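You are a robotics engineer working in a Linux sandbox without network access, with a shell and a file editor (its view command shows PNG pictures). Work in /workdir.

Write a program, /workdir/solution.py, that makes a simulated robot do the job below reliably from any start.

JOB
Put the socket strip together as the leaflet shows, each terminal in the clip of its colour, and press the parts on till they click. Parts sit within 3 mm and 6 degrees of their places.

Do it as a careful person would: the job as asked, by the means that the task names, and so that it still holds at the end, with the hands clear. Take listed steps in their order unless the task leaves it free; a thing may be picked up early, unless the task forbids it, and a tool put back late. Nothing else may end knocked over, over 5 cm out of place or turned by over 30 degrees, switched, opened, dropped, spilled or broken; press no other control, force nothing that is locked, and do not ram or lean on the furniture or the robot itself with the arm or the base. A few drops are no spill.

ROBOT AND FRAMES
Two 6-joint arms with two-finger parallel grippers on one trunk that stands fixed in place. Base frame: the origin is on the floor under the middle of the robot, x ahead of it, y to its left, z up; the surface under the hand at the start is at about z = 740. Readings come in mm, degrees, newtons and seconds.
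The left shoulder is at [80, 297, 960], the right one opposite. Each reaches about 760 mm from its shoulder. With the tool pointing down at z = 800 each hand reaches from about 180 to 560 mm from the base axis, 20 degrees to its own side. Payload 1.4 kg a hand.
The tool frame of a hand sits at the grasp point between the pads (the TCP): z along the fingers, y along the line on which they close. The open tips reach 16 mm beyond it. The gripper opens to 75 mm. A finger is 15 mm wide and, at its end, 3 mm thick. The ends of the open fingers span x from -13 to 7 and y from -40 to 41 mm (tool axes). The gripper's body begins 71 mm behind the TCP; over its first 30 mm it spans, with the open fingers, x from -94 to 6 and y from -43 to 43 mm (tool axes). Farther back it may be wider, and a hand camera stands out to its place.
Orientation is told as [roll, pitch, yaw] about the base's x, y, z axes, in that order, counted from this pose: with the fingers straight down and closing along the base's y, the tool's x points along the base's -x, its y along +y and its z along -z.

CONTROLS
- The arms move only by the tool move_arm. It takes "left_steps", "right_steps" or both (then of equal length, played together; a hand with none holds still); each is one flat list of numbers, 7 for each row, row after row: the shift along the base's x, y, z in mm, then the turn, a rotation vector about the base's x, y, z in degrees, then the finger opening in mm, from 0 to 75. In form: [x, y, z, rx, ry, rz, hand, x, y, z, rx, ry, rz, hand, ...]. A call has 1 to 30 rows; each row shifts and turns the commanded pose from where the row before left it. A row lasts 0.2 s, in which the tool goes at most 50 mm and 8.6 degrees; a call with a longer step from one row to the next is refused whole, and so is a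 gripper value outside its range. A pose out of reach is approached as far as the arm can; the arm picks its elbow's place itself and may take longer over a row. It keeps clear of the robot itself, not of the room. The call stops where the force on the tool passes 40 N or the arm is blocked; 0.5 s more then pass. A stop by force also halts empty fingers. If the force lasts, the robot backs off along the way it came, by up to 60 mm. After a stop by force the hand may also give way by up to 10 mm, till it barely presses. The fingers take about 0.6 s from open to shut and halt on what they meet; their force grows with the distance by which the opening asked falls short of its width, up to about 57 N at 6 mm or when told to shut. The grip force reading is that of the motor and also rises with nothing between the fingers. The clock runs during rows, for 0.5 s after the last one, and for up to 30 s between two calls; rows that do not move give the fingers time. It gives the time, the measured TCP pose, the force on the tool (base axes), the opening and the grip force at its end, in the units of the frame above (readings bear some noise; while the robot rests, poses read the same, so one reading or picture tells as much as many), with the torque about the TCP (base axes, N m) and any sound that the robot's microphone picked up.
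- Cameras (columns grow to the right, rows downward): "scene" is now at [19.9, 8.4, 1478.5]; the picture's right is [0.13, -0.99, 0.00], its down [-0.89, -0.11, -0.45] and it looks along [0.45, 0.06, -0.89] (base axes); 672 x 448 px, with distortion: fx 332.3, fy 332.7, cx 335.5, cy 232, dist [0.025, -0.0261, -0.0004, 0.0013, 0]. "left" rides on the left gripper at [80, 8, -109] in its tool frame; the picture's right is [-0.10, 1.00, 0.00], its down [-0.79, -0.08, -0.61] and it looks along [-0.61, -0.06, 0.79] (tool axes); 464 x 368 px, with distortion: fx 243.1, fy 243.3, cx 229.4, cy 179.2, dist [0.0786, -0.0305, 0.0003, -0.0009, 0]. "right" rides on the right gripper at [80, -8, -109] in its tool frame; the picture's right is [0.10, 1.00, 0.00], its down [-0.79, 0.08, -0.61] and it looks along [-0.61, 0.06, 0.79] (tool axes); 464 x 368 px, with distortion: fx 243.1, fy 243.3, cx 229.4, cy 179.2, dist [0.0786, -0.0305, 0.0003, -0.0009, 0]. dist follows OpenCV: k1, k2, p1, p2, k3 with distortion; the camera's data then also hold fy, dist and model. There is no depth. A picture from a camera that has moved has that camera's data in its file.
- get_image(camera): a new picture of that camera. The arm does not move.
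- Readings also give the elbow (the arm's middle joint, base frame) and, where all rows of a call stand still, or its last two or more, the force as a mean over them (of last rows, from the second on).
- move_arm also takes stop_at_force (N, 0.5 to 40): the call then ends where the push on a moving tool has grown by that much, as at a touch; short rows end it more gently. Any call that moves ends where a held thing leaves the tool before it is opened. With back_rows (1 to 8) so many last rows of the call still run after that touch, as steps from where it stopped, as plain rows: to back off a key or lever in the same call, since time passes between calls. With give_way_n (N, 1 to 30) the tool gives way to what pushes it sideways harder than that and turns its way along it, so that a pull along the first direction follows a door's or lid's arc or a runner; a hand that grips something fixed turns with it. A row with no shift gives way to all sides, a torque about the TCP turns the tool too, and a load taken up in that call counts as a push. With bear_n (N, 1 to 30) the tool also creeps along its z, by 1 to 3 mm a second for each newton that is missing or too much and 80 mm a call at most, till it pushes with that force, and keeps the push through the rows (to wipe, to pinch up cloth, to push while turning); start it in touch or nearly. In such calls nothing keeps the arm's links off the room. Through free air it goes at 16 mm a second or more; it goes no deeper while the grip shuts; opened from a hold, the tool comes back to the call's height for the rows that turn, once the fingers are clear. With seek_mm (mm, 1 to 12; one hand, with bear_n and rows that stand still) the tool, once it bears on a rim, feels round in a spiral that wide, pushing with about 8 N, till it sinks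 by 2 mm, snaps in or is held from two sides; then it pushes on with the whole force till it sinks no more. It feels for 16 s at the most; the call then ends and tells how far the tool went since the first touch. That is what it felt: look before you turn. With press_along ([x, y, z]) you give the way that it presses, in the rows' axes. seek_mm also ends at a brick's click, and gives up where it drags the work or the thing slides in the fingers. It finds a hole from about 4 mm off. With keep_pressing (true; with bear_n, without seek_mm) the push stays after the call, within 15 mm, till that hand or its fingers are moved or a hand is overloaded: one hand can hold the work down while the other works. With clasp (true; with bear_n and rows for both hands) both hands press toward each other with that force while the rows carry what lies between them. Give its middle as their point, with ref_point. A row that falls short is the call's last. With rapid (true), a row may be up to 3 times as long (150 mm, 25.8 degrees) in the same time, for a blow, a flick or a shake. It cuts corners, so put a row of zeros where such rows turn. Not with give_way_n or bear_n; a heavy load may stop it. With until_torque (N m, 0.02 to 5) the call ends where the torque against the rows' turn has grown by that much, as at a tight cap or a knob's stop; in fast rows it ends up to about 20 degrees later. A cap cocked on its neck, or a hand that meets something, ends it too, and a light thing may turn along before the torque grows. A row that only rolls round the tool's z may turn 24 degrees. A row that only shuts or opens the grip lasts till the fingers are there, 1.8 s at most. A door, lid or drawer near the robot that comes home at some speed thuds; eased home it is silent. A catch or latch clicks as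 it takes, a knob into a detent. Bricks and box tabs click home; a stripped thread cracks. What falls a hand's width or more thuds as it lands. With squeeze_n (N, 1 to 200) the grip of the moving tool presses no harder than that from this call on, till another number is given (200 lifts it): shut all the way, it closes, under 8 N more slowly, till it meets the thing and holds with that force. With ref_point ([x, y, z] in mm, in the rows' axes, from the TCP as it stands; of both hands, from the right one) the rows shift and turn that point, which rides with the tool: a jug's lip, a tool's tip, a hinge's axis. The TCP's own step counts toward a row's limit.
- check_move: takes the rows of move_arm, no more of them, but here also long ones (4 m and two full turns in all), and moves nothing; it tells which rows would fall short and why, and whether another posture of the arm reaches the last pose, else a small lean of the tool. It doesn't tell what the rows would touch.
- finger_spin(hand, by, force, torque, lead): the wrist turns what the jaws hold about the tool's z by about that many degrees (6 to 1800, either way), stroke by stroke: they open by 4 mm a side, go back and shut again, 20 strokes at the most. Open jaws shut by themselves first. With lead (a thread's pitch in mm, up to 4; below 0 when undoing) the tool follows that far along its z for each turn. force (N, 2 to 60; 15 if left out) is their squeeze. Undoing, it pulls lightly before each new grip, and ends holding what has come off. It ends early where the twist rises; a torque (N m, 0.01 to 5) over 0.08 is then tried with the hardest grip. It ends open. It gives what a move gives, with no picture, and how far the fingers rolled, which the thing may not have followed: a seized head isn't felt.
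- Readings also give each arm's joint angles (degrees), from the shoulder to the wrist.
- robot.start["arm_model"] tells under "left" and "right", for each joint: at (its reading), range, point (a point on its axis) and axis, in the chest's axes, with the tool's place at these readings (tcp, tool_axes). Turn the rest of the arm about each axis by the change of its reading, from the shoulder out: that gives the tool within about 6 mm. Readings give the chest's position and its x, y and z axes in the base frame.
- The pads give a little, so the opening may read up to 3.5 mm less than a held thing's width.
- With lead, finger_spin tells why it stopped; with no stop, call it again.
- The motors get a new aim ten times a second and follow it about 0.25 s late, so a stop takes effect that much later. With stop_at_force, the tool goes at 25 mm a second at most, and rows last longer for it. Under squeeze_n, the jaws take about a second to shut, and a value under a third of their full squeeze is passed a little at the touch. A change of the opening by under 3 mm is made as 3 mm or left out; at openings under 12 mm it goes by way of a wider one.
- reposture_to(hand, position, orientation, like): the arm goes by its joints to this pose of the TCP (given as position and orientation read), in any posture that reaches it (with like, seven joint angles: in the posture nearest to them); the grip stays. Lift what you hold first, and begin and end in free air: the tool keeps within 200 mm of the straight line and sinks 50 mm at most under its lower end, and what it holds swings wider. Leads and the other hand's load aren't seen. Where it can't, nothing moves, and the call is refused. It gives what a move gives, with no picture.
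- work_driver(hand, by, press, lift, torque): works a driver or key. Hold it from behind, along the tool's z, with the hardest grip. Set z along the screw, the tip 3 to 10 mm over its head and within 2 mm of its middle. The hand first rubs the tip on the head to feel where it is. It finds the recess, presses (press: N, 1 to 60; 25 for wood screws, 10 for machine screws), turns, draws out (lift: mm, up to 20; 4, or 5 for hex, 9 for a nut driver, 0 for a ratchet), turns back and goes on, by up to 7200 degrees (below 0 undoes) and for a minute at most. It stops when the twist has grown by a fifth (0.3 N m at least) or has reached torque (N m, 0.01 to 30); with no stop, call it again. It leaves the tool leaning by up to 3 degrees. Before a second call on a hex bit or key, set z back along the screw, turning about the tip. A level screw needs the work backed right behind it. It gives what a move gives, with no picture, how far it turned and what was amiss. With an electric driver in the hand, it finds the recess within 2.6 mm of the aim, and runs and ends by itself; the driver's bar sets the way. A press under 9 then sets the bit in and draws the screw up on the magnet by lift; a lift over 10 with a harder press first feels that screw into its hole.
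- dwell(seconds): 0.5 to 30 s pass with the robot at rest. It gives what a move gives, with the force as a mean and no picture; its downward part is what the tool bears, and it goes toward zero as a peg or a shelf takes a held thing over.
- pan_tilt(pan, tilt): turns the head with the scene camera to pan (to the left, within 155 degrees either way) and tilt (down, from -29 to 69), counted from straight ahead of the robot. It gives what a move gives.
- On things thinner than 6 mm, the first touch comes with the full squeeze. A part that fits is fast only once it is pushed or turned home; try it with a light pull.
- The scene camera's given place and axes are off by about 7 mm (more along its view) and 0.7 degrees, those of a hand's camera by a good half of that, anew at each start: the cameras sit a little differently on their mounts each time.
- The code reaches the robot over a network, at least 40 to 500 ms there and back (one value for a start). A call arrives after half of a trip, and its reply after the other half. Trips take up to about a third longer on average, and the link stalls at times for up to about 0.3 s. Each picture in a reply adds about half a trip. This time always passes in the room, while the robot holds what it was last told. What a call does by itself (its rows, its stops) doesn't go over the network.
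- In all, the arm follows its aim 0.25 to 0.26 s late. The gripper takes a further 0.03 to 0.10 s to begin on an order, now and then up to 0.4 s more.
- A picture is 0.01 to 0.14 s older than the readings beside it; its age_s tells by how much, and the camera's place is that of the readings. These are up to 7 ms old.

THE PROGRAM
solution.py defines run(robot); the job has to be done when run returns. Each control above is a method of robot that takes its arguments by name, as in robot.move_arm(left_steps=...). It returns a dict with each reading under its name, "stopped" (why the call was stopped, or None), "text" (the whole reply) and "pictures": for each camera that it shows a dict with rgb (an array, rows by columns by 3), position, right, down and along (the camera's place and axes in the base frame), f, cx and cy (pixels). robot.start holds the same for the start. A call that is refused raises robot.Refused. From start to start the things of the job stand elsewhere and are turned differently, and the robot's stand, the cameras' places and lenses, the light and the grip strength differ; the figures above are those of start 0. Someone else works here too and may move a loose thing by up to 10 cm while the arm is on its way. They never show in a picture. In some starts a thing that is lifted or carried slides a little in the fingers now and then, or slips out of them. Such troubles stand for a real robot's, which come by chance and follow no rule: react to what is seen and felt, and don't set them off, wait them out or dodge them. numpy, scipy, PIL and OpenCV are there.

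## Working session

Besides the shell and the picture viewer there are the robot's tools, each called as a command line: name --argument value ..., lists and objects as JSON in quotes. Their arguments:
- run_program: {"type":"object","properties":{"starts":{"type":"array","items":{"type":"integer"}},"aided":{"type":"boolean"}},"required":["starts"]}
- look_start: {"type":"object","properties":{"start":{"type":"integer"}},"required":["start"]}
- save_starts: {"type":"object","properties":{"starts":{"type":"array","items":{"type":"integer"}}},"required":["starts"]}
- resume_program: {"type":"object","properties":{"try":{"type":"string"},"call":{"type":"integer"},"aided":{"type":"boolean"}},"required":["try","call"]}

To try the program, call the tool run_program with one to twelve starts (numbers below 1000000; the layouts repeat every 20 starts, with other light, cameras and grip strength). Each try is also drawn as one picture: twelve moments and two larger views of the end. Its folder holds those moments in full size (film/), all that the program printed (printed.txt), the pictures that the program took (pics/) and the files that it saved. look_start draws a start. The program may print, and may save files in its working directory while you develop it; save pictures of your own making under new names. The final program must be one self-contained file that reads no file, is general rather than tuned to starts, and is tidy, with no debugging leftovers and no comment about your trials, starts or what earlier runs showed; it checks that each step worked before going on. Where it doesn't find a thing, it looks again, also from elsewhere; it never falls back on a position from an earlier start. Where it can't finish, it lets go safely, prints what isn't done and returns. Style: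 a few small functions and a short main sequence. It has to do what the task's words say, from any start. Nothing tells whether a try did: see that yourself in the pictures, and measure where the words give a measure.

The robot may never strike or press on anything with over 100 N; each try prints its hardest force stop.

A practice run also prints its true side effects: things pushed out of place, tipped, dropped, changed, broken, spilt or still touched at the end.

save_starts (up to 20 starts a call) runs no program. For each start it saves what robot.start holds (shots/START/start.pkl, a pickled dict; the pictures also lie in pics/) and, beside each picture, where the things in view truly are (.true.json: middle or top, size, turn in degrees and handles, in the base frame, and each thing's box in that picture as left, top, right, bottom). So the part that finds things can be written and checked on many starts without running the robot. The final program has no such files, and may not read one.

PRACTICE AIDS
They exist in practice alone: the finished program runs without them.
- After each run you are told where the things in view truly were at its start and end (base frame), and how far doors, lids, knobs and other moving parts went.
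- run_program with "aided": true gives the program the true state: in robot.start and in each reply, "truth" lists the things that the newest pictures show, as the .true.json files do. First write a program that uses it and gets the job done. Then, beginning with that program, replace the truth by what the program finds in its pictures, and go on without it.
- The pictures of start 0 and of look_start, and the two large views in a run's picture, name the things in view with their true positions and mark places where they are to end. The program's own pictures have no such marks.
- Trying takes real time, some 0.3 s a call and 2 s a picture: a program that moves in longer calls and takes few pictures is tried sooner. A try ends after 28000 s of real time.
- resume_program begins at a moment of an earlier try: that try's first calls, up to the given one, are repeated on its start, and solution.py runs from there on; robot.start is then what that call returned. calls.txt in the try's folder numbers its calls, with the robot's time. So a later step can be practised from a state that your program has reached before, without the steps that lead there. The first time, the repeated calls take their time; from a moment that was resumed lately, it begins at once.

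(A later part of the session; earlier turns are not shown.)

```bash
cd /workdir && cat src/d_find.py src/e_arm.py src/f_look.py
```

```text
# ---------------------------------------------------------------- finding things by their looks

CELL = 2.5


def grid(middle, half):
    """Points on the table round a middle."""
    x, y = (m + CELL * np.arange(-(h // CELL), h // CELL + 1) for m, h in zip(middle, half))
    return np.stack(np.meshgrid(x, y, [TABLE_TOP], indexing='ij'), -1)[:, :, 0]


def grown(mask, x, y=None):
    """The cells within so many mm of a mask."""
    size = 2 * int(x / CELL) + 1, 2 * int((y or x) / CELL) + 1
    return cv2.dilate(mask.astype(np.uint8), np.ones(size, np.uint8)) > 0


def hull(mask):
    cells = mask.astype(np.uint8)
    return cv2.fillConvexPoly(cells, cv2.convexHull(cv2.findNonZero(cells)), 1) > 0


def span(mask):
    cells = mask.astype(np.uint8)
    return cv2.rectangle(cells, cv2.boundingRect(cells), 1, cv2.FILLED) > 0


def correlate(image, kernel):
    return fftconvolve(image, kernel[::-1, ::-1].astype(np.float32), 'same', (0, 1))


def tones(rgb):
    """Colours on a scale on which brightness counts less than hue."""
    logs = np.log(np.maximum(rgb, 0) + 25, dtype=np.float32)
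    return logs - 0.8 * logs.mean(-1, keepdims=True)


class TopView:
    """A picture laid out flat on the table."""

    def __init__(self, picture, camera, middle, half):
        self.eye, self.points = camera[:3, 3], grid(middle, half)
        seen = apply(inv(camera), self.points)
        pixels = picture.project(seen)
        self.shown = picture.shows(pixels.reshape(-1, 2)).reshape(pixels.shape[:2]) & (seen[..., 2] > 0)
        self.rgb = sample(picture.rgb, pixels)
        self.blur = 0.3 + (self.eye[2] - TABLE_TOP) / picture.data['f'] / CELL

    def render(self, shape, place, ground):
        """The cells round a shape at a place, their colours, and which of them are close to it."""
        corners = apply(place, shape.points) - self.eye
        corners = self.eye[:2] + corners[:, :2] * (TABLE_TOP - self.eye[2]) / corners[:, 2:]
        points = grid((corners.min(0) + corners.max(0)) / 2, np.ptp(corners, axis=0) / 2 + 10)
        _, colour, face = cast(points.reshape(-1, 3) - self.eye, [shape], [flat(*-self.eye) @ place], ground)
        colour, face = colour.reshape(points.shape), face.reshape(points.shape[:2])
        shadow = cv2.GaussianBlur((face < 3) * 1.0, (0, 0), 8 / CELL)
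        colour *= np.choose(face, (0.5, 0.5, 1, 1 - 0.7 * shadow))[..., None]
        grey = colour.mean(2, keepdims=True).repeat(3, 2)
        hue = cv2.GaussianBlur(colour - grey, (0, 0), 1.6 * self.blur)
        return points, cv2.GaussianBlur(grey, (0, 0), self.blur) + hue, hull(grown(face < 3, 10))

    def search(self, shape, ground, yaws, allowed):
        """The best likeness of a shape among the allowed cells, and the pose that has it."""
        if not allowed.any():
            return 0, None
        window = np.ix_(*(grown(allowed, shape.size.max() / 2 + 20).any(axis) for axis in (1, 0)))
        image = tones(np.where(self.shown[..., None], self.rgb, np.median(self.rgb[allowed], 0))[window])
        image, cells, allowed = image - image.mean((0, 1)), self.points[window], allowed[window]
        power = (image ** 2).sum(2, keepdims=True)
        shrink, best = 1 - shape.size[2] / (self.eye[2] - TABLE_TOP), (0, None)
        for yaw in yaws:
            place = flat(*cells[allowed].mean(0)[:2], TRAY_FLOOR if ground == TRAY else TABLE_TOP, yaw)
            points, rgb, close = self.render(shape, place, ground)
            template, weight = tones(rgb) - tones(rgb)[close].mean(0), close[..., None] / close.sum()
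            shared = correlate(image, template * weight).sum(2)
            seen = correlate(power, weight)[..., 0] - (correlate(image, weight) ** 2).sum(2)
            likeness = allowed * 2 * shared / (seen + template[close].var(0).sum())
            if likeness.max() > best[0]:
                shift = cells.reshape(-1, 3)[likeness.argmax()] - points.mean((0, 1))
                best = likeness.max(), flat(*shift * shrink) @ place
        return best

    def trays(self):
        """The cells of the two green trays; the grey table shows the colour of the light."""
        rgb = cv2.GaussianBlur(self.rgb, (0, 0), 1) + 10
        red, green, blue = np.moveaxis(rgb / np.median(rgb[self.shown], 0), -1, 0)
        count, patches = cv2.connectedComponents(((green > 1.2 * red) & (green > blue) & self.shown).astype(np.uint8))
        return sorted((hull(patches == patch) for patch in range(1, count)), key=np.sum)[-2:]

    def under(self, thing, margin):
        return (abs(apply(inv(thing.pose), self.points)[..., :2]) < thing.shape.size[:2] / 2 + margin).all(2)


def fallen(picture, thing):
    """The pose of a frame that lies askew near where it was dropped."""
    def fit(place):
        x, _, found, expected = fit_shapes(picture, [thing.shape], lambda x: [inv(picture.pose) @ place @ pose(x)],
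                                           np.diag([14, 14, 5, 3, 4, 6]) ** 2, EITHER)
        return found[0] / (expected[0] + 3), place @ pose(x)

    thing.pose = flat(*thing.pose[:2, 3], TRAY_FLOOR + 12, yaw_of(thing.pose))
    return max(map(fit, thing.guesses(25, 25, 5, 0, 5, 14)), key=lambda find: find[0])[1]


# ---------------------------------------------------------------- the arms

JOINTS = [0, 1, 3, 4, 5, 6]
STIFFNESS = np.radians([80, 80, 80, 10, 10, 10])          # N m per degree
FRICTION = np.array([0.22, 1.35, 0.7, 0.6, 0.63, 0.56])   # how far a joint trails its aim
BACKLASH = np.array([0.19, 0, 0, 0.05, 0.1, 0.05])        # how far a link trails its motor
STILL = np.array([0.04, 0.05, 0.04, 0.08, 0.08, 0.15])    # smaller turns are not worth making
BENT = 34                                                 # with a straighter elbow the readings are too far off
CHEST, FAR = 200, 660                                     # a camera stays ahead of one x, no hand gets past the other
WIDE, TRAVEL = 75, 845                                    # the widest opening; a height clear of all parts


class Arm:
    """An arm that is aimed in true poses: it allows for friction, backlash and its readings' errors."""

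    def __init__(self, robot, side):
        self.robot, self.side, self.reply = robot, side, robot.start
        model, chest = robot.start['arm_model'][side], np.array(robot.start['chest position'])
        self.axes = unit(np.array(model['axis'])[JOINTS])
        self.pivots = np.array(model['point'])[JOINTS] + chest
        self.zero, self.limits = np.array(model['at'])[JOINTS], np.array(model['range'])[JOINTS]
        self.limits[2, 0] = BENT
        self.tool = self.pose_read()
        self.mount = inv(self.tool) @ Picture(robot.start['pictures'][side]).pose
        self.motors = self.links = self.aim = self.seen_at = self.zero
        self.origin, self.bias, self.bias_cov = np.eye(4), np.zeros(6), np.diag([1, 2.5, 2.5, 3, 2, 2.0]) ** 2
        self.friction, self.way = FRICTION, np.zeros(6)
        self.opening, self.held, self.in_hand = WIDE, None, None
        self.calibrated = self.parked = self.clicked = False

    def pose_read(self):
        return pose_from_angles(self.reply[self.side + '_position'], self.reply[self.side + '_orientation'])

    def width(self):
        return self.reply[self.side + '_gripper_width']

    def force(self):
        return norm(self.reply[self.side + '_wrist_force'])

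    def forward(self, joints):
        """The tool's pose, and its shift and turn per degree of each joint."""
        T, axes, pivots = np.eye(4), [], []
        for axis, pivot, angle in zip(self.axes, self.pivots, joints - self.zero):
            axes.append(T[:3, :3] @ axis)
            pivots.append(apply(T, pivot))
            turn = pose([0, 0, 0, *(axis * angle)])
            turn[:3, 3] = pivot - apply(turn, pivot)
            T = T @ turn
        T = T @ self.tool
        return T, np.hstack([np.radians(np.cross(axes, T[:3, 3] - pivots)), axes]).T

    def pose(self, correction=0):
        return self.origin @ self.forward(self.links + self.bias + correction)[0]

    def heading(self, place):
        return np.degrees(np.arctan2(*(place[:2] - self.pivots[0, :2])[::-1]))

    def solve(self, goal, margin=2):
        """The joint angles that come nearest to a true pose, and whether they reach it."""
        goal = inv(self.origin) @ goal
        outward = self.heading(goal[:3, 3])
        joints = np.array([outward, 30, 70, 75, 90, wrap(angles_of(goal)[2] - outward)])
        joints[[0, 5]] *= np.sign(self.axes[[0, 5], 2])
        low, high = self.limits.T + [[margin], [-margin]]
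        for _ in range(14):
            T, slopes = self.forward(joints + self.bias)
            error = step(T, goal)
            move = np.linalg.solve(slopes, error)
            move = np.linalg.lstsq(slopes * np.where(move > 0, joints < high, joints > low), error, rcond=None)[0]
            if norm(move) < 0.002:
                break
            joints = np.clip(joints + move / max(1, abs(move).max() / 25), low, high)
        return joints, norm(error) < 0.1

    def trail(self, joints):
        """How far each joint trails its aim; the shoulder's friction grows with the reach."""
        reach = np.degrees(abs(self.forward(joints)[1][2, 1]))
        return self.friction * [1, 0.25 + reach / 580, 1, 1, 1, 1]

    def send(self, aims, rest=2):
        """Leads the commanded joint angles through the aims and takes the new readings."""
        rows, poses = [], [self.forward(aim)[0] for aim in [self.aim] + aims]
        for row in map(step, poses, poses[1:]):
            count = int(max(norm(row[:3]) / 49, norm(row[3:]) / 8.5)) + 1
            rows += [row / count] * count
        rows += [np.zeros(6)] * rest
        self.aim, self.parked, width, start = aims[-1] if aims else self.aim, False, self.width(), self.pose()
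        for first in range(0, len(rows), 30):
            numbers = [float(number) for row in rows[first:first + 30] for number in (*row, self.opening)]
            self.reply = self.robot.move_arm(**{self.side + '_steps': numbers})
            sound = str(self.reply.get('heard'))
            self.clicked = sound.rfind('snap') > sound.rfind('pop') or self.clicked and 'pop' not in sound
            log('!!', self.reply.get('heard'), self.reply['stopped']) if self.reply.get('heard') or self.reply['stopped'] else 0
            if self.reply['stopped']:
                break
        coarse = np.array(self.reply[self.side + '_joint angles'])[JOINTS]
        T, slopes = self.forward(coarse)
        self.motors = coarse + np.clip(np.linalg.solve(slopes, step(T, self.pose_read())), -0.3, 0.3)
        self.links = np.clip(self.links, self.motors - BACKLASH, self.motors + BACKLASH)
        adrift = abs(self.aim - self.motors)[1:3].max() > 4 and self.force() < 8
        if adrift or self.reply['stopped'] or 'out of reach' in self.reply['text']:
            log('!! resync', self.aim - self.motors)
            self.aim = self.motors    # the robot has given up its aim
        if self.held and self.width() < width - 3:
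            self.lose(step(self.pose(), start)[:2])

    def lose(self, back):
        """Notes where the held thing fell: a little way back, since the arm takes time to stop."""
        thing, self.held = self.held, None
        place = flat(*unit(back) * min(norm(back), 55)) @ self.pose() @ self.in_hand
        thing.pose = flat(*place[:2, 3], thing.pose[2, 3], yaw_of(place))
        thing.askew = thing.kind not in (HOUSING, GROMMET, TOPPLED)
        raise Mishap('it slipped out of the fingers')

    def follow(self, poses, touch=False):
        """Moves the tool through true poses, first taking up each joint's friction where it turns round."""
        links, way, aims = self.links, self.way, [self.aim]
        for target, _ in map(self.solve, poses):
            moves = abs(target - links) > STILL
            way = np.where(moves, np.sign(target - links), way)
            lead = way * (self.trail(target) + BACKLASH)
            if len(aims) == 1 and (way != self.way).any():
                aims.append(np.where(moves, links + lead, aims[-1]))
            aims.append(np.where(moves, target + lead, aims[-1]))
            links = np.where(moves, target, links)
        self.way = way
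        self.send(aims[1:])
        lagged(self, aims, self.friction, touch, links)
        if not touch:
            if self.reply['stopped']:
                raise Mishap('the arm was stopped on its way')
            error = (self.aim - self.motors - way * self.trail(links)) * (aims[-1] != aims[0])
            self.aim = self.aim - error + 0.7 * np.clip(error, -1, 1)
            self.friction = np.clip(self.friction + 0.06 * error * way, 0.6 * FRICTION, 1.4 * FRICTION)

    def go(self, goal, pace=35, touch=False):
        """Moves straight to the goal, at so many mm a row; the wrist turns the way that its range allows."""
        ends = np.array([np.r_[T[:3, 3], angles_of(T)] for T in (self.pose(), goal)])
        for end in ends:
            end[5] = self.heading(end) + wrap(end[5] - self.heading(end))
        way = ends[1] - ends[0]
        count = int(max(norm(way[:3]) / pace, norm(way[3:]) / 7.5)) + 1
        self.follow([pose_from_angles(at[:3], at[3:]) for at in np.linspace(*ends, count + 1)[1:]], touch)

    def travel(self, goal):
        """Rises, crosses over at the goal's height and arrives there."""
        if goal[2, 3] > self.pose()[2, 3] + 5:
            self.go(at_height(self.pose(), min(goal[2, 3], TRAVEL)), 15)
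        self.go(goal)

    def park(self):
        """Leaves the bench to the other arm and to the scene camera."""
        if not self.parked:
            self.travel(hand_pose(flat(240, 470 * np.sign(self.pivots[0, 1]), 950), 0))
            self.parked = True

    def bear(self, force):
        """Bears straight down on what the tool touches, with about so many newtons."""
        lead = -force * np.degrees(self.forward(self.links + self.bias)[1][2]) / 1000 / STIFFNESS
        self.way = np.sign(lead) * (abs(lead) > 1)
        self.send(list(np.linspace(self.aim, self.motors + lead + self.way * self.trail(self.links), 4)[1:]))

    def press(self, limit):
        """Bears down harder and harder till something clicks or the limit is reached, and then lets up."""
        for force in range(10, limit + 1, 5):
            if not self.clicked:
                self.bear(force)
                log('BEAR', force, self.reply[self.side + '_wrist_force'], self.clicked)
        self.send([])
        self.bear(0)

    def grip(self, opening):
        self.opening = min(opening, WIDE)
        self.send([], rest=5)

    def picture(self):
        return Picture(self.robot.get_image(camera=self.side)['pictures'][self.side])


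# ---------------------------------------------------------------- looking with a hand's camera

def hand_picture(arm):
    picture = arm.picture()
    mask_gripper(picture, arm.mount, arm.width())
    return picture


def compare(arm, picture, thing, place, shift, turn, slide=0.2, seated=None):
    """Fits the arm's errors, a thing near a place and the held part to a picture.

    Shift, turn and slide say how unsure the last two are. The scores tell how well the thing fits,
    and how well the held part does, or else a part that is seated on the thing.
    """
    lift = shift if thing.askew else 0.001
    shapes, spread = [thing.shape], [shift, shift, lift, lift / 2, lift / 2, turn]
    if arm.held or seated:
        shapes.append((arm.held or seated).shape)
        spread += [slide, 0.3, slide, 0.3, slide, 0.3]

    def poses_at(x):
        seen = inv(arm.pose(x[:6]) @ arm.mount) @ place @ pose(x[6:12])
        if arm.held:
            return [seen, inv(arm.mount) @ pose(x[12:]) @ arm.in_hand]
        return [seen, seen @ seated.pose @ pose(x[12:])] if seated else [seen]

    cov = np.diag([0] * 6 + spread) ** 2.0
    cov[:6, :6] = arm.bias_cov + np.diag(0.08 + 0.01 * abs(arm.links - arm.seen_at)) ** 2
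    x, cov, found, expected = fit_shapes(picture, shapes, poses_at, cov, thing.ground())
    expected *= 0.75 if thing.askew else 1    # some of it may be hidden
    debug(picture, shapes, poses_at(x), thing.ground(), thing.kind.name, x, found / (expected + 3), expected)
    return x, cov, found / (expected + 3)


def look(arm, thing, shift, turn, slide=0.2, picture=None, seated=None):
    """Corrects the poses of the arm, of a thing and of the held part from a picture, and gives the scores."""
    picture = picture or hand_picture(arm)
    x, cov, scores = compare(arm, picture, thing, thing.pose, shift, turn, slide, seated)
    moved = [((10, 4, slide), 0.1)] * int(scores[0] < 0.7)
    slid = [((shift, turn, 4), 0.25)] * int(bool(arm.held) and slide > 0.3 and scores[1] < 0.45)
    for doubts, margin in moved + slid:
        wider = compare(arm, picture, thing, thing.pose, *doubts, seated)
        if wider[2].sum() > scores.sum() + margin:
            log('WIDER', doubts, scores, wider[2])
            x, cov, scores = wider
    if scores[0] > FITS:
        arm.bias, arm.bias_cov, arm.seen_at = arm.bias + x[:6], cov[:6, :6], arm.links
        thing.pose = thing.pose @ pose(x[6:12])
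    if arm.held and scores[1] > FITS:
        arm.in_hand = pose(x[12:]) @ arm.in_hand
    return scores


def watch(arm, thing, *doubts, picture=None, hidden=0):
    """Looks at a thing, of which some share may be hidden, and makes sure that it is still there."""
    if look(arm, thing, *doubts, picture=picture)[0] <= FITS * (1 - hidden):
        raise Mishap(f'the {thing.kind.name} is not where it was')


def locate(arm, picture, thing):
    """Searches round a thing's supposed place, takes the pose that fits best, and gives its score."""
    guesses = thing.guesses(8, 8, 12, 3, 4, 2) if thing.askew else []
    if thing.shape.size[0] < 100:
        view = TopView(picture, arm.pose() @ arm.mount, thing.pose[:2, 3], np.full(2, thing.shape.size.max() / 2 + 70))
        turns = np.arange(-40, 50, 10) if thing.kind is SOCKET else np.arange(-90, 90, 10)
        finds = [view.search(thing.shape, thing.ground(), yaw_of(thing.pose) + some, view.under(thing, 25))[1]
                 for some in turns.reshape(-1, 3)]
        guesses = [flat(*(view.eye - at[:3, 3]) * nearer) @ at for at in finds if at is not None
                   for nearer in (np.arange(0, 0.3, 0.05) if thing.askew else [0])]
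    fits = [(compare(arm, picture, thing, at, 5, 5), at) for at in [thing.pose] + guesses]
    (x, _, scores), at = max(fits, key=lambda fit: fit[0][2][0])
    thing.pose = at @ pose(x[6:12])
    return scores[0]


def sight(arm, thing):
    """Finds a part below the hand, where its place is known only roughly."""
    def brightness(marks, place):
        return sample(picture.rgb, picture.project(apply(inv(arm.pose() @ arm.mount) @ place, marks))).mean((1, 2))

    picture, kind, yaw = hand_picture(arm), thing.kind, yaw_of(thing.pose)
    score = locate(arm, picture, thing)
    if kind in (GROMMET, TOPPLED) and score < 0.75:
        other = Thing(GROMMET if kind is TOPPLED else TOPPLED, thing.pose)
        if locate(arm, picture, other) > max(score + 0.1, 0.6):
            thing.become(other.kind, other.pose)
    if score <= FITS and not kind.bar:
        thing.askew = False    # the scene camera has to look for it
    watch(arm, thing, 5, 5, picture=picture)
    if thing.kind is SOCKET:
        thing.pose = min((thing.pose, thing.pose @ flat(yaw=90)), key=lambda place: brightness(PIN_HOLES, place).sum())
    if thing.kind is TOPPLED and (inv(thing.pose) @ arm.pose() @ arm.mount)[0, 3] < -100:
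        lower, upper, *middle = brightness(GROOVE, thing.pose)
        log('groove', min(middle) / np.sqrt(lower * upper))
        thing.pose = thing.pose @ flat(yaw=180 * (min(middle) < 0.75 * np.sqrt(lower * upper)))
    if thing.kind is not kind or abs(wrap(yaw_of(thing.pose) - yaw)) > 45:
        raise Turned(f'the {thing.kind.name} lies at another angle')


def calibrate(arm, things):
    """Learns the errors of the arm's readings and of its camera's place from views of the long things."""
    offsets, best, arm.origin, arm.opening = [], FITS, np.eye(4), WIDE
    for thing in things:
        copy, seen = Thing(thing.kind, thing.pose), False
        copy.shape = thing.shape
        for crosswise in (True, False):
            views = [at_height(copy.pose @ grasp, TRAVEL + 20) for grasp, _ in grasps(thing.kind, crosswise)]
            view = next((view for view in views if stretch(arm, view) < np.inf), None)
            if view is None:
                continue
            arm.travel(view)
            picture = arm.picture()
            mount, score = fit_mount(picture, arm.mount, arm.width())
            log('mount', score, mount[:3, 3])
            if score > best:
                arm.mount, best = mount, score
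            mask_gripper(picture, arm.mount, arm.width())
            seen |= look(arm, copy, *((3, 1) if seen else (12, 4)), picture=picture)[0] > FITS
        offsets += [thing.pose[:2, 3] - copy.pose[:2, 3]] * int(seen)
    if not offsets:
        raise Mishap(f'the {arm.side} hand sees nothing that it knows')
    arm.origin, arm.calibrated = flat(*np.mean(offsets, 0)), True
    log('calibrated', arm.side, arm.bias, offsets)
```

```bash
cd /workdir && cat src/g_work.py src/h_main.py
```

```text
# ---------------------------------------------------------------- taking, putting and inserting

# How a part is landed in one try after another: the ways that it slides, and how far it is pressed.
LANDINGS = list(zip([(1, 1), (1, 1), (1, -1), (1, 1), (-1, 1)] * 3, [1.5, 0.5, 1, 2] * 4))

# The stages of a landing: shift along and across the strip, height, slant along and across, and rows to get there.
SCOOP = np.array([(-4, -4, 17, 1, 1, 0), (-4, -4, 8, 1, 1, 0), (-4, -4, 0, 1, 1, 3), (5, -4, 0, 1, 1, 5),
                  (2, 5, 0, 1, 1, 5), (3, 5, -2, 0, 0, 11), (0.5, 0.5, -5.5, 0, 0, 3)])
STRADDLE = np.array([(-3, -3, 17, 1, 0, 0), (-3, -3, 9, 1, 0, 0), (-3, -3, 3, 1, 0, 3), (5, -3, 3, 1, 0, 5),
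                     (0, -3, 0.5, 0, 1, 10), (0, 6, 0, 0, 1, 5), (0, 5, -3, 0, 0, 8), (0, 0.5, -5.5, 0, 0, 3)])


def grasps(kind, crosswise=False):
    """The tool's poses in a thing's frame, each with the width between the pads.

    A crosswise grasp serves only to move the thing; it takes a frame by a crossbar.
    """
    turn = kind.turn + 90 * crosswise
    bars = (-27, 27) if crosswise and kind.bar else (0,)
    width = kind.bar if crosswise and kind.bar else kind.shape.size[1 - turn // 90 % 2]
    ways = itertools.product((15, 25, 35) if crosswise else (15, 20, 25), bars, (0, 180))
    for lean, x, half in [(40, -8, 0)] if kind is TOPPLED and not crosswise else ways:
        yield hand_pose(flat(x, 0, kind.hold, turn + half), lean) @ flat(z=-10), width


def stretch(arm, goal):
    """How awkward it is for the arm to work at a pose; infinite where it is too far."""
    joints, reached = arm.solve(at_height(goal, max(goal[2, 3], TRAVEL)), margin=7)
    if not reached or (goal @ arm.mount)[0, 3] < CHEST:
        return np.inf
    return (max(0, 2 * BENT - joints[2]) + abs(angles_of(goal)[1])) / 10


def reaches(arm, kind, place):
    return any(stretch(arm, place @ grasp) < np.inf for grasp, _ in grasps(kind))


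def carry(arm, place, clearance):
    """Carries the held thing to above a place, its underside so high over the table."""
    arm.travel(at_height(place, TABLE_TOP + clearance) @ inv(arm.in_hand))


def close_on(arm, thing, width):
    arm.grip(0)
    log('closed', arm.width(), width)
    if not width - 4 < arm.width() < width + 2:
        arm.grip(width + 8)
        raise Mishap('the grasp missed')
    arm.held = thing


def pick(arm, thing, grasp, width):
    arm.opening = min(width + 24, WIDE)
    arm.travel(at_height(thing.pose @ grasp, TRAVEL))
    sight(arm, thing)
    arm.opening = min(width + 15, WIDE)
    arm.go(thing.pose @ flat(z=24) @ grasp, 12)
    watch(arm, thing, 2, 2)
    for _ in range(6):
        arm.go(thing.pose @ grasp, 6)
        if thing.kind is not TOPPLED:    # seen from so low, it merges with its shadow
            watch(arm, thing, 1.5, 1.5, hidden=0.3)
        error = step(arm.pose(), thing.pose @ grasp)
        log('grasp err', error)
        if norm(error[:2]) < 2.8 and abs(error[2]) < 1.2:
            break
    close_on(arm, thing, width)
    seen = inv(arm.pose()) @ thing.pose
    arm.in_hand = pose([0, 0, 0, 0, turn_of(seen @ grasp)[1], 0]) @ inv(grasp)
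    arm.in_hand[[0, 2], 3] = seen[[0, 2], 3]


def release(arm):
    arm.held = None
    arm.grip(arm.width() + 6)
    arm.go(raised(arm.pose(), 25), 8)


def put(arm, place, clearance):
    """Sets the held thing down."""
    carry(arm, place, clearance)
    arm.go(raised(place, 12) @ inv(arm.in_hand), 12)
    arm.go(raised(place, -2) @ inv(arm.in_hand), 3, touch=True)
    arm.held.pose, arm.held.askew = place, False
    release(arm)


def miss(arm, strip, seat):
    """How far the held part is from its seat, in the strip's axes."""
    return step(seat, inv(strip.pose) @ arm.pose() @ arm.in_hand)


def within(arm, strip, seat, height):
    """Whether the held part is in line with its seat, past the rim and less than so far above it."""
    off = miss(arm, strip, seat)
    return norm(off[:2]) < 8 and -6 < off[2] < min(height, arm.held.kind.lead_in - 1.8)


def land(arm, strip, seat, flips, depth):
    """Brings the held part down aslant, so that one corner dips in, slides it to the walls and rights it."""
    kind = arm.held.kind
    way = np.sign(seat[:2, 3] - apply(inv(strip.pose), arm.pivots[0])[:2]) * flips
    if kind is ROCKER:
        way[0] = -np.sign(seat[0, 3])

    def tool_at(stage):
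        tilt = (stage[3:5] * way * kind.tilt)[::-1] * [-1, 1]
        shift = pose([*(stage[:2] * way), kind.lead_in + stage[2] - depth, *tilt, 0])
        return strip.pose @ flat(*seat[:3, 3]) @ shift @ flat(yaw=yaw_of(seat)) @ inv(arm.in_hand)

    stages = STRADDLE if kind is GROMMET else SCOOP
    arm.go(tool_at(stages[0]), 8)
    watch(arm, strip, 4, 1.5, 0.4)
    before = strip.pose  # dev
    arm.go(tool_at(stages[1]), 3)
    log('STAGE', miss(arm, strip, seat)[:5] * [*way, 1, -way[1], way[0]] - [0, 0, kind.lead_in, 0, 0])
    for start, end in zip(stages[1:], stages[2:]):
        arm.follow([tool_at(stage) for stage in np.linspace(start, end, int(end[5]) + 1)[1:]], touch=True)
        log('STAGE', miss(arm, strip, seat)[:5] * [*way, 1, -way[1], way[0]] - [0, 0, kind.lead_in, 0, 0])
    look(arm, strip, 3, 1.5)
    log('LAND', kind.name, (f'{flips[0] < 0:d}{flips[1] < 0:d}d{depth}', *way.astype(int).tolist(), round(float(norm(step(before, strip.pose)[:2])), 1)), miss(arm, strip, seat), arm.reply[arm.side + '_wrist_force'])
    return within(arm, strip, seat, np.inf)


def press_top(arm, strip, seat):
    """Lets go of a part that is all but home and presses on its top; takes it again unless it clicks."""
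    part, holding, width = arm.held, arm.pose(), arm.width()
    release(arm)
    tips = holding @ flat(-6, 0, -15)
    tips[:3, 3] += apply(strip.pose @ seat, [0, 0, part.kind.hold]) - holding[:3, 3]
    arm.opening = width - 7
    arm.go(raised(tips, 16), 5)
    arm.follow([raised(tips, height) for height in range(12, -5, -4)], touch=True)
    arm.press(max(part.kind.push, 20))
    log('TOP', arm.clicked)
    arm.go(raised(holding, 25), 8)
    if not arm.clicked:
        arm.grip(width + 8)
        arm.go(holding, 5)
        close_on(arm, part, width)


def push_home(arm, strip, seat):
    """Pushes the held part down, and tells whether it went home."""
    kind, start = arm.held.kind, arm.pose()
    arm.follow([raised(start, -z) for z in np.arange(3, max(miss(arm, strip, seat)[2], 1) + 3, 3)], touch=True)
    log('DOWN', miss(arm, strip, seat), arm.reply[arm.side + '_wrist_force'])
    arm.press(kind.push)
    look(arm, strip, 2, 1, 0.5)
    log('HOME', miss(arm, strip, seat))
    nearly = within(arm, strip, seat, 3.5)
    if nearly and not arm.clicked and kind is not GROMMET:
        press_top(arm, strip, seat)
    return nearly if kind is GROMMET else arm.clicked


def insert(arm, strip, seat, clearance):
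    """Puts the held part on its seat; each time it lands on the rim, it is aimed better."""
    kind, arm.clicked = arm.held.kind, False
    carry(arm, strip.pose @ seat, clearance)
    watch(arm, strip, 8, 4, 0.7)
    for flips, depth in LANDINGS:
        if land(arm, strip, seat, flips, depth) and push_home(arm, strip, seat):
            break
        arm.go(raised(arm.pose(), max(kind.lead_in + 9 - miss(arm, strip, seat)[2], 1)), 6, touch=True)
    else:
        raise Mishap('it does not go in')
    if arm.held:
        release(arm)
    arm.go(at_height(arm.pose(), max(TRAVEL, arm.pose()[2, 3])), 15)
    seated = look(arm, strip, 3, 1.5, 0.5, seated=Thing(kind, flat(*seat[:3, 3])))[1]
    log('SEATED', seated)
    if not arm.clicked and seated < 0.4:
        raise Mishap('it did not stay in its place')


# ---------------------------------------------------------------- the job

class Bench:
    """What the robot knows of the bench, and which arm does what."""

    def __init__(self, robot):
        self.robot, self.arms = robot, [Arm(robot, side) for side in ('left', 'right')]
        self.strip = Thing(HOUSING)
        self.loose = [Thing(kind) for kind in LEAFLET for _ in kind.seats]
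        self.view = self.trays = self.gap = None
        self.outdated = True

    def survey(self, pan):
        """Finds the trays, the housing and the loose parts with the scene camera."""
        self.clear()
        self.robot.pan_tilt(pan=pan, tilt=60)
        picture = Picture(self.robot.get_image(camera='scene')['pictures']['scene'])
        view = self.view = TopView(picture, picture.pose, (450, 60), (300, 700))
        trays = view.trays()
        if len(trays) < 2:
            raise Mishap('the trays are not in sight')
        self.trays = trays[0] | trays[1]
        self.gap = span(self.trays) & ~self.trays
        zones = [(trays[0], TRAY), (trays[1], TRAY), (grown(self.gap | self.trays, 40) & ~self.trays, TABLE)]
        open_cells = view.shown & (view.points[..., 0] < FAR)
        for thing in [self.strip] + self.loose[::-1]:
            if thing.askew and not thing.kind.bar:    # the hand looks for it where it fell
                continue
            first, last = (-180, 180) if thing is self.strip else (-135, -45) if thing.kind is SOCKET else (-180, 0)
            yaws = range(first, last, 6 if thing.shape.size[0] > 100 else 15)
            finds = [view.search(thing.shape, ground, yaws, zone & open_cells)
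                     for zone, ground in zones[2 * (thing is self.strip):]]
            likeness, place = max(finds, key=lambda find: find[0])
            log('survey', thing.kind.name, likeness, *([place[:3, 3], yaw_of(place)] if place is not None else []))
            if likeness > 0.45:
                thing.pose = place
                thing.askew &= not self.trays[view.under(thing, 8)].all()
                open_cells &= ~view.under(thing, 12)
            if thing.askew:
                thing.pose = fallen(picture, thing)
                log('fallen', thing.pose[:3, 3], yaw_of(thing.pose), turn_of(inv(flat(yaw=yaw_of(thing.pose))) @ thing.pose))
        if self.strip.pose is None:
            raise Mishap('the housing is not in sight')

    def found(self, kind=None):
        return [part for part in self.loose if part.pose is not None and kind in (None, part.kind)]

    def clearance(self):
        return max(self.strip.shape.size[2], 38) + 22

    def use(self, arm):
        for other in self.arms:
            if other is not arm:
                other.park()
        if not arm.calibrated:
            calibrate(arm, [part for part in self.found() if part.kind.bar] + [self.strip])

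    def spots(self, thing, room=22):
        """Flat, free places for a thing whose length lies along the base's y."""
        blocked = ~grown(self.trays | self.gap, 5 if thing is self.strip else 28)
        blocked |= grown(self.trays, 6) & grown(~self.trays, 10)
        for other in self.found() + [self.strip]:
            blocked |= self.view.under(other, 4) & (other is not thing)
        free = ~grown(blocked, thing.shape.size[1] / 2 + room, thing.shape.size[0] / 2 + 12)
        free &= ~self.trays | (thing is not self.strip)
        points = np.where(self.trays[..., None], self.view.points + [0, 0, TRAY_FLOOR - TABLE_TOP], self.view.points)
        return [flat(*point, -90) for point in points[::3, ::3][free[::3, ::3]]]

    def plan(self, kind, start, ends, crosswise=(False,)):
        """The easiest way for one arm to take a thing from its place to one of the ends, or None."""
        def cost(arm, tool):
            camera = (inv(self.strip.pose) @ tool @ arm.mount)[:3, 3]
            return np.inf if (abs(camera) < self.strip.shape.size * [0.5, 0.5, 1] + 20).all() else stretch(arm, tool)

        plans = []
        for arm, across in itertools.product(self.arms, crosswise):
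            for grasp, width in grasps(kind, across):
                taking = cost(arm, start @ grasp) + across
                if taking < np.inf and width < WIDE - 8:
                    plans += [(taking + cost(arm, end @ grasp) + abs(turn_of(end @ inv(start))[2]) // 120 * 3,
                               arm, grasp, width, end) for end in ends]
        return min((plan for plan in plans if plan[0] < np.inf), key=lambda plan: plan[0], default=None)

    def insertion(self, kind, start, seat):
        return self.plan(kind, start, [self.strip.pose @ seat @ flat(yaw=half) for half in (0, 180)])

    def move(self, thing, spots, suits=lambda spot: True, crosswise=None):
        """Moves a thing to the first of the spots that suits and is in reach, and tells whether it did."""
        for spot in spots[:300:3] + spots[300::15]:
            ends = [spot] if thing.kind in (HOUSING, TOPPLED) else [spot, spot @ flat(yaw=180)]
            plan = suits(spot) and self.plan(thing.kind, thing.pose, ends, crosswise or {True, thing.askew})
            if plan:
                _, arm, grasp, width, end = plan
                log('=== move', thing.kind.name, arm.side, plan[0], thing.pose[:2, 3], end[:2, 3], angles_of(thing.pose @ grasp))
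                self.use(arm)
                pick(arm, thing, grasp, width)
                put(arm, end, self.clearance())
                return True
        return False

    def farthest(self, place, arms):
        return max(norm(place[:2, 3] - arm.pivots[0, :2]) for arm in arms)

    def handy(self, place):
        """Whether the housing could still be taken if the work pushed it a little away from this place."""
        return any(reaches(arm, HOUSING, flat(30) @ place) for arm in self.arms)

    def bring_housing(self):
        """Moves the housing nearer where that lets the arms put on the parts of their own trays."""
        def served(place):
            kinds = {part.kind for part in self.loose}
            left, right = ({kind for kind in kinds if all(reaches(arm, kind, place @ seat) for seat in kind.seats)}
                           for arm in self.arms)
            direct = sum(part.kind in (left if part.pose[1, 3] > place[1, 3] else right) for part in self.found())
            return 20 * (left | right == kinds) + 20 * self.handy(place) + direct

        self.use(min(self.arms, key=lambda arm: self.farthest(self.strip.pose, [arm])))
        now = served(self.strip.pose)
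        half = flat(yaw=180 * (yaw_of(self.strip.pose) > 0))
        spots = [spot @ half for spot in self.spots(self.strip) if spot[0, 3] > CHEST + 130]
        spots.sort(key=lambda spot: self.farthest(spot, self.arms))
        log('served', now, served(spots[0]) if spots else None)
        self.move(self.strip, spots[:4], lambda spot: served(spot) > now)

    def relay(self, part, seat):
        """Moves a part to where the arm that reaches its seat can take it, or else nearer to that arm."""
        giver, other = sorted(self.arms, key=lambda arm: self.farthest(part.pose, [arm]))
        taker = next((arm for arm in (giver, other) if reaches(arm, part.kind, self.strip.pose @ seat)), None)
        if taker is None:
            raise Mishap('no arm reaches its place')
        aims = (lambda spot: self.insertion(part.kind, spot, seat),
                lambda spot: self.farthest(spot, [taker]) < self.farthest(part.pose, [taker]) - 15)
        for room, suits in itertools.product((22, 12), aims):
            spots = sorted(self.spots(part, room), key=lambda spot: max(self.farthest(spot, [giver, taker]), 380)
                           + 0.1 * norm(step(spot, part.pose)[:2]))
            if self.move(part, spots, suits):
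                return

    def stand_up(self, part):
        """Sets a toppled grommet on its foot; where no hand can get behind it, it is first turned round."""
        def roomy(spot):
            return all(norm(step(spot @ flat(90), other.pose)[:2]) > 65 + other.shape.size.max() / 2
                       for other in self.found() + [self.strip] if other.shape.size[2] > 20)

        spots = sorted(self.spots(part), key=lambda spot: norm(step(spot, part.pose)[:2]))
        if not any(reaches(arm, TOPPLED, part.pose) for arm in self.arms):
            self.move(part, [spot @ flat(yaw=120) for spot in spots], crosswise=[True])
        spots = filter(roomy, (spot @ flat(yaw=turn) for spot in spots for turn in (210, 30)))
        if self.move(part, [spot @ STANDING for spot in spots], crosswise=[False]):
            part.become(GROMMET, part.pose @ inv(STANDING))

    def fit(self, kind, seat):
        """Puts a part of a kind on its seat."""
        def plans():
            return [(plan, part) for part in self.found(kind) if (plan := self.insertion(kind, part.pose, seat))]

        def remoteness(part):
            return -100 if part.askew else norm(step(part.pose, self.strip.pose)[:2]) / 100

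        for part in self.found(TOPPLED):
            self.stand_up(part)
        if not self.found(kind):
            raise Mishap('it is not in sight')
        if kind.bar and self.found(kind)[0].askew:
            self.relay(self.found(kind)[0], seat)
        if not (plans() and self.handy(self.strip.pose)):
            self.bring_housing()
        for _ in range(3):
            if not plans():
                self.relay(min(self.found(kind), key=remoteness), seat)
        if not plans():
            raise Mishap('no arm can bring it to its place')
        (_, arm, grasp, width, end), part = min(plans(), key=lambda item: item[0][0] + remoteness(item[1]))
        log('=== fit', kind.name, arm.side, 0, angles_of(part.pose @ grasp), angles_of(end @ grasp))
        seat = inv(self.strip.pose) @ end
        self.use(arm)
        pick(arm, part, grasp, width)
        insert(arm, self.strip, seat, self.clearance())
        self.loose.remove(part)
        self.strip.add(kind, seat)

    def clear(self):
        """Puts back what a hand still holds, and takes both hands away."""
        for arm in self.arms:
            if arm.held:
                put(arm, arm.held.pose, self.clearance())
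            arm.park()

    def attempt(self, name, action, *arguments):
        """Does a step, and after a mishap looks at the bench anew and does it again."""
        for pan in (5, 5, 5, 20, -10) * 2:
            try:
                if self.outdated:
                    self.survey(pan)
                self.outdated = False
                action(*arguments)
                return True
            except (Mishap, self.robot.Refused) as mishap:
                self.outdated = not isinstance(mishap, Turned)
                print(f'{name}: {mishap}')
                log('MISHAP', name, mishap)
        return False


def run(robot):
    bench = Bench(robot)
    steps = [('housing', bench.bring_housing)]
    steps += [(kind.name, bench.fit, kind, seat) for kind in LEAFLET for seat in kind.seats]
    while steps and bench.attempt(*steps[0]):
        steps.pop(0)
    for _ in range(3):
        with suppress(Mishap, robot.Refused):
            bench.clear()
    print('not done: ' + ', '.join(name for name, *_ in steps) if steps else 'the socket strip is together')
```

```bash
cd /workdir && cat dev/x12.py dev/x5.py dev/build.sh dev/final.py dev/dr.py dev/dv.py; nproc
```

```text
# drops sockets and switches on purpose, on their way to the strip
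_carry = carry
RNG = np.random.default_rng(); DROPPED = []
def carry(arm, place, clearance):
    thing = arm.held
    if thing.kind in (SOCKET, SWITCH) and not any(t is thing for t in DROPPED):
        DROPPED.append(thing)
        goal = at_height(place, TABLE_TOP + clearance) @ inv(arm.in_hand)
        arm.go(at_height(arm.pose(), min(goal[2, 3], TRAVEL)), 15)
        way = step(arm.pose(), goal)[:2]; far = RNG.uniform(90, norm(way) + 40)
        rec = arm.robot; key = arm.side + '_steps'
        def move_arm(**kw):
            rows = np.array(kw[key]).reshape(-1, 7); rows[-3:, 6] = arm.width() + 10
            del rec.move_arm
            o = rec.move_arm(**{key: rows.ravel().tolist()})
            return {**o, arm.side + '_gripper_width': 0.0}
        rec.move_arm = move_arm
        log('DROP', thing.kind.name, far, norm(way))
        arm.go(flat(*(unit(way) * far - way)) @ goal)
    _carry(arm, place, clearance)
_attempt = Bench.attempt
def attempt(self, name, action, *a):
    checkpoint(str(12 - len(self.loose)), self)
    return _attempt(self, name, action, *a)
Bench.attempt = attempt
def run(robot):
    DROPPED.clear()
    bench = Bench(robot)
    bench.attempt('housing', bench.bring_housing)
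    for kind in (CARRIER, SOCKET, SWITCH):
        for seat in kind.seats:
            for pan in (5, 5, 20, 5):
                try:
                    if bench.outdated: bench.survey(pan)
                    bench.outdated = False
                    bench.fit(kind, seat); break
                except Mishap as m:
                    bench.outdated = not isinstance(m, Turned); print(kind.name, m); log('MISHAP', kind.name, m)
            else:
                print('not done', kind.name); bench.clear(); bench.survey(5); return
    bench.clear(); print('done')
run = harness(run)
_attempt = Bench.attempt
def attempt(self, name, action, *a):
    checkpoint(str(12 - len(self.loose)), self)
    return _attempt(self, name, action, *a)
Bench.attempt = attempt
if 'BLOB' in globals():
    def run(robot):
        bench = restore(BLOB)
        steps = [(kind.name, bench.fit, kind, seat) for kind in LEAFLET for seat in kind.seats][12 - len(bench.loose):]
        while steps and bench.attempt(*steps[0]):
            steps.pop(0)
        bench.clear()
        print('left', len(steps))
run = harness(run)
#!/bin/bash
cd /workdir; cat src/[a-y]_*.py dev/dbg.py > solution.py
if [ -n "$2" ]; then python -c "
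import zlib,base64,sys
print('BLOB =',base64.b64encode(zlib.compress(open('$2','rb').read())))" >> solution.py; fi
cat dev/$1 >> solution.py; python -c "import solution"
# builds the final solution.py: the sources without the development lines
import glob,re
out=[]
for f in sorted(glob.glob('/workdir/src/[a-y]_*.py')):
    for l in open(f):
        if re.match(r'\s*(log|debug|lagged)\(',l) or l.rstrip().endswith('# dev'): continue
        out.append(l)
s=''.join(out).rstrip()+'\n'
open('/workdir/solution.py','w').write(s)
for i,l in enumerate(s.split('\n')):
    if len(l)>120: print('long',i+1,len(l))
print(len(s.split('\n')),'lines')
# dr.py run : outcomes of drops
import glob,pickle,re,sys,numpy as np
for d in sorted(glob.glob(f'/workdir/runs/{sys.argv[1]}*')):
    L=open(d+'/log.txt').read().splitlines();C={c[0]:c[3] for c in pickle.load(open(d+'/calls.pkl','rb'))}
    print(d[14:])
    for i,l in enumerate(L):
        if 'MISHAP' in l and 'slipped' in l:
            n=int(re.match(r'\[(\d+)',l)[1]);name=l.split()[2];name={'socket':'socket m','switch':'switch m'}.get(name,name)
            def T(k,name=name): return [(t['centre'],t['yaw'],t['tilt']) for t in C.get(k,{}).get('truth',[]) if name in t['name'] and 'tray' not in t['name']]
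            before=T(n-1);after=next((T(k) for k in range(n+4,n,-1) if T(k)),[])
            if len(after)>1: after=[a for a in after if all(np.linalg.norm(np.subtract(a[0],b[0]))>4 for b in before)] or after
            h=next((T(k,'housing') for k in range(n+4,n-9,-1) if T(k,'housing')),[])
            out=[]
            for x in L[i+1:]:
                if 'slipped' in x: break
                if 'MISHAP' in x: out.append(x.split()[0]+' '.join(x.split()[4:6]))
                if 'SEATED' in x: out.append('OK');break
            print('  ',n,name,after,'housing',h[0][0][:2] if h else '',*out)
# dv.py [keys]: locate on the stored drops
import sys
exec(open('/workdir/dev/lib.py').read())
D=pickle.load(open('/workdir/dev/drops.pkl','rb'));ims=[]
class A:
    held=None;mount=np.eye(4);links=seen_at=np.zeros(6);bias_cov=np.diag([.6,.6,.6,.25,.25,.25])**2
    def pose(s,x=np.zeros(6)): return s.cam@pose(x)
for k,d in D.items():
    if sys.argv[1:] and not any(k.startswith(a) for a in sys.argv[1:]): continue
    a=A();a.cam=d['cam'];p=Picture(d['data']);p.mask=d['mask'];kind={'socket':SOCKET,'switch':SWITCH}[d['kind']]
    t=Thing(kind,flat(z=744));t.askew=True;t0=time.time();s=locate(a,p,t);c=apply(t.pose,np.array([0,0,kind.shape.size[2]/2]))
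    tilt=np.degrees(np.arccos(t.pose[2,2]));tr=d['true'] or ([0,0,0],0,0)
    ok=abs(c[2]-tr[0][2])<6 and abs(tilt-tr[2])<10
    print(k,d['kind'],f'score {s:.2f} at {c[0]:.0f} {c[1]:.0f} z {c[2]:.0f}/{tr[0][2]:.0f} tilt {tilt:.0f}/{tr[2]} {time.time()-t0:.1f}s','' if ok else 'BAD')
    P=inv(a.cam)@t.pose;idx=shape_edges(p,[t.shape],[P],EITHER)[0];im=np.clip(p.rgb*(110/np.median(p.rgb))**0.7,0,255).astype(np.uint8).copy()
    for u,v in p.project(apply(P,t.shape.points))[idx].round().astype(int): im[v,u]=(255,0,255)
    im=im[10:220,110:350].copy();cv2.putText(im,k,(2,12),0,.4,(255,255,0));ims.append(im)
tile(ims,'/workdir/pics/m0.png',1460)
2
```

```bash
cd /workdir && cat dev/plan2.py; cat dev/lay.py; cat dev/lib.py; ls shots | tr '\n' ' '; ls runs | tail -30
```

```text
# dry run of the planner on shifted layouts with drift: plan2.py first last
exec(open('/workdir/dev/lib.py').read())
NAMES={'brown terminal':'brown','green terminal':'green terminal','blue terminal':'blue','socket':'socket module','switch':'switch module'}
OUT=[]
def log(*a):
    if a[0]=='=== move': OUT.append(f'<{a[1][:4]} {a[2][0]} {a[4].astype(int)}>{a[5].astype(int)}>')
    if a[0]=='=== fit': OUT.append(f'{a[1][:2]}{a[2][0]}')
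def pick(arm,thing,grasp,width): arm.held=thing
def put(arm,place,c): arm.held.pose=place@flat(*rng.normal(size=2)*2);arm.held=None
def insert(arm,strip,seat,c):
    d=unit(strip.pose[:2,3]-arm.pivots[0,:2])*rng.exponential(DR)+rng.normal(size=2)*DR/3
    new=flat(*d)@strip.pose@flat(yaw=rng.normal()*1.5);t=Thing(HOUSING,new)
    if not (b.view.under(t,0)&b.trays).any(): strip.pose=new
    else: strip.pose=flat(d[0])@strip.pose
    arm.held=None
Bench.use=lambda s,a:None
class Rb: pass
DR=5;SH=12
for n in eval(sys.argv[1]):
    s=n%20;rng=np.random.default_rng(n);rb=Rb();rb.start=start(s);b=Bench(rb);TH=things(s);OUT.clear();t0=time.time()
    if s==11: TH=pickle.load(open('/workdir/runs/031_start51/calls.pkl','rb'))[3][3]['truth']
    D=flat(*rng.normal(size=2)*SH)
    g=lambda n:[D@flat(*t['centre'][:2],t['foot_top_z'][0],t['yaw']) for t in TH if n in t['name'] and ('tray' in n)==('tray' in t['name'])]
    b.strip.pose=g('housing')[0]
    for k in LEAFLET:
        for part,T in zip([p for p in b.loose if p.kind is k],g(NAMES.get(k.name,k.name))): part.pose=T
    p=Picture(rb.start['pictures']['scene']);v=b.view=TopView(p,p.pose,(450,60),(300,700))
    TR=g('terminal tray')+g('module tray')
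    if len(TR)<2: TR.append(D@flat(562,-92,740,-90))
    tr=[(abs(apply(inv(T),v.points)[...,:2])<[132,152]).all(2) for T in TR]
    b.trays=tr[0]|tr[1];b.gap=span(b.trays)&~b.trays
    if rng.random()<0.6:
        part=b.loose[rng.integers(12)]
        if part.pose is not None:
            sp=[q for q in b.spots(part) if 30<norm(q[:2,3]-part.pose[:2,3])<100 and q[2,3]>742]
            if sp: part.pose=flat(*sp[rng.integers(len(sp))][:3,3],yaw_of(part.pose)+rng.normal()*15)
    try:
        b.bring_housing()
        for k in LEAFLET:
            for seat in k.seats: b.fit(k,seat)
    except Mishap as m: OUT.append('FAIL '+k.name+' '+str(m)+f' strip {b.strip.pose[:2,3].astype(int)} parts {[p.pose[:2,3].astype(int).tolist() for p in b.found(k)]}')
    print(n,D[:2,3].astype(int),*OUT,f'{time.time()-t0:.0f}s',flush=True)
import json,numpy as np,pickle
def things(s):
    seen=set();L=[]
    for c in ['scene','left','right']:
        for t in json.load(open(f'/workdir/shots/{s}/pics/000_{c}.true.json'))['things']:
            k=(t['name'],tuple(t['centre']))
            if k not in seen: seen.add(k); L.append(t)
    return L
if __name__=='__main__':
  for s in range(20):
    L=things(s); st=pickle.load(open(f'/workdir/shots/{s}/start.pkl','rb'))
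    d=lambda t,y: int(np.hypot(t['centre'][0]-60,t['centre'][1]-y))
    g=lambda n:[t for t in L if n in t['name'] and 'tray' not in t['name']]
    h=g('housing')[0]
    tr=[t for t in L if 'tray' in t['name'] and 'green' in t['name']]
    print(s,'H',[int(x) for x in h['centre'][:2]],int(h['yaw']),'L/R',d(h,300),d(h,-300),'| car',[(d(t,300),int(t['yaw']),t['tilt']) for t in g('carrier')],'grom',[(d(t,300),int(t['yaw'])) for t in g('grommet')],'term',[int(t['yaw']) for t in g('terminal')],'| mod',[(d(t,-300),int(t['yaw'])) for t in g('module')],'rock',[int(t['yaw']) for t in g('rocker')],'cov',[(d(t,-300),int(t['yaw']),t['tilt']) for t in g('cover')], st['left_position'],st['right_position'],st['head pan, tilt'])
import pickle,time,sys,glob
for f in sorted(glob.glob('/workdir/src/[a-y]*.py')): exec(open(f).read())
np.set_printoptions(linewidth=200,suppress=True,precision=2,formatter={'float':lambda x:'%5.2f'%x})
def log(*a): pass
def debug(*a): pass
def lagged(*a): pass
_s=open('/workdir/dev/t1.py').read();exec(_s[_s.index('def overlay'):_s.index("if __name__")])
sys.path.insert(0,'/workdir/dev');from lay import things
def start(s): return pickle.load(open(f'/workdir/shots/{s}/start.pkl','rb'))
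def paint(v): return np.vstack([PALETTE,[(255,0,255)]]).astype(np.uint8)[v.kinds][::-1,::-1]
0 1 10 11 12 13 14 15 16 17 18 19 2 3 4 5 6 7 700000 700001 700002 700003 700004 700005 700006 700007 700008 700009 700010 700011 700012 700013 700014 700015 700016 700017 700018 700019 8 9 047_start1004
047_start1005
047_start1006
047_start1007
047_start1008
047_start1009
048_start1006
048_start304
048_start305
048_start306
048_start307
048_start308
048_start309
048_start310
048_start311
048_start323
048_start326
048_start331
049_start400
049_start401
049_start402
049_start403
049_start405
049_start407
049_start408
049_start410
049_start413
049_start414
049_start416
049_start417
```

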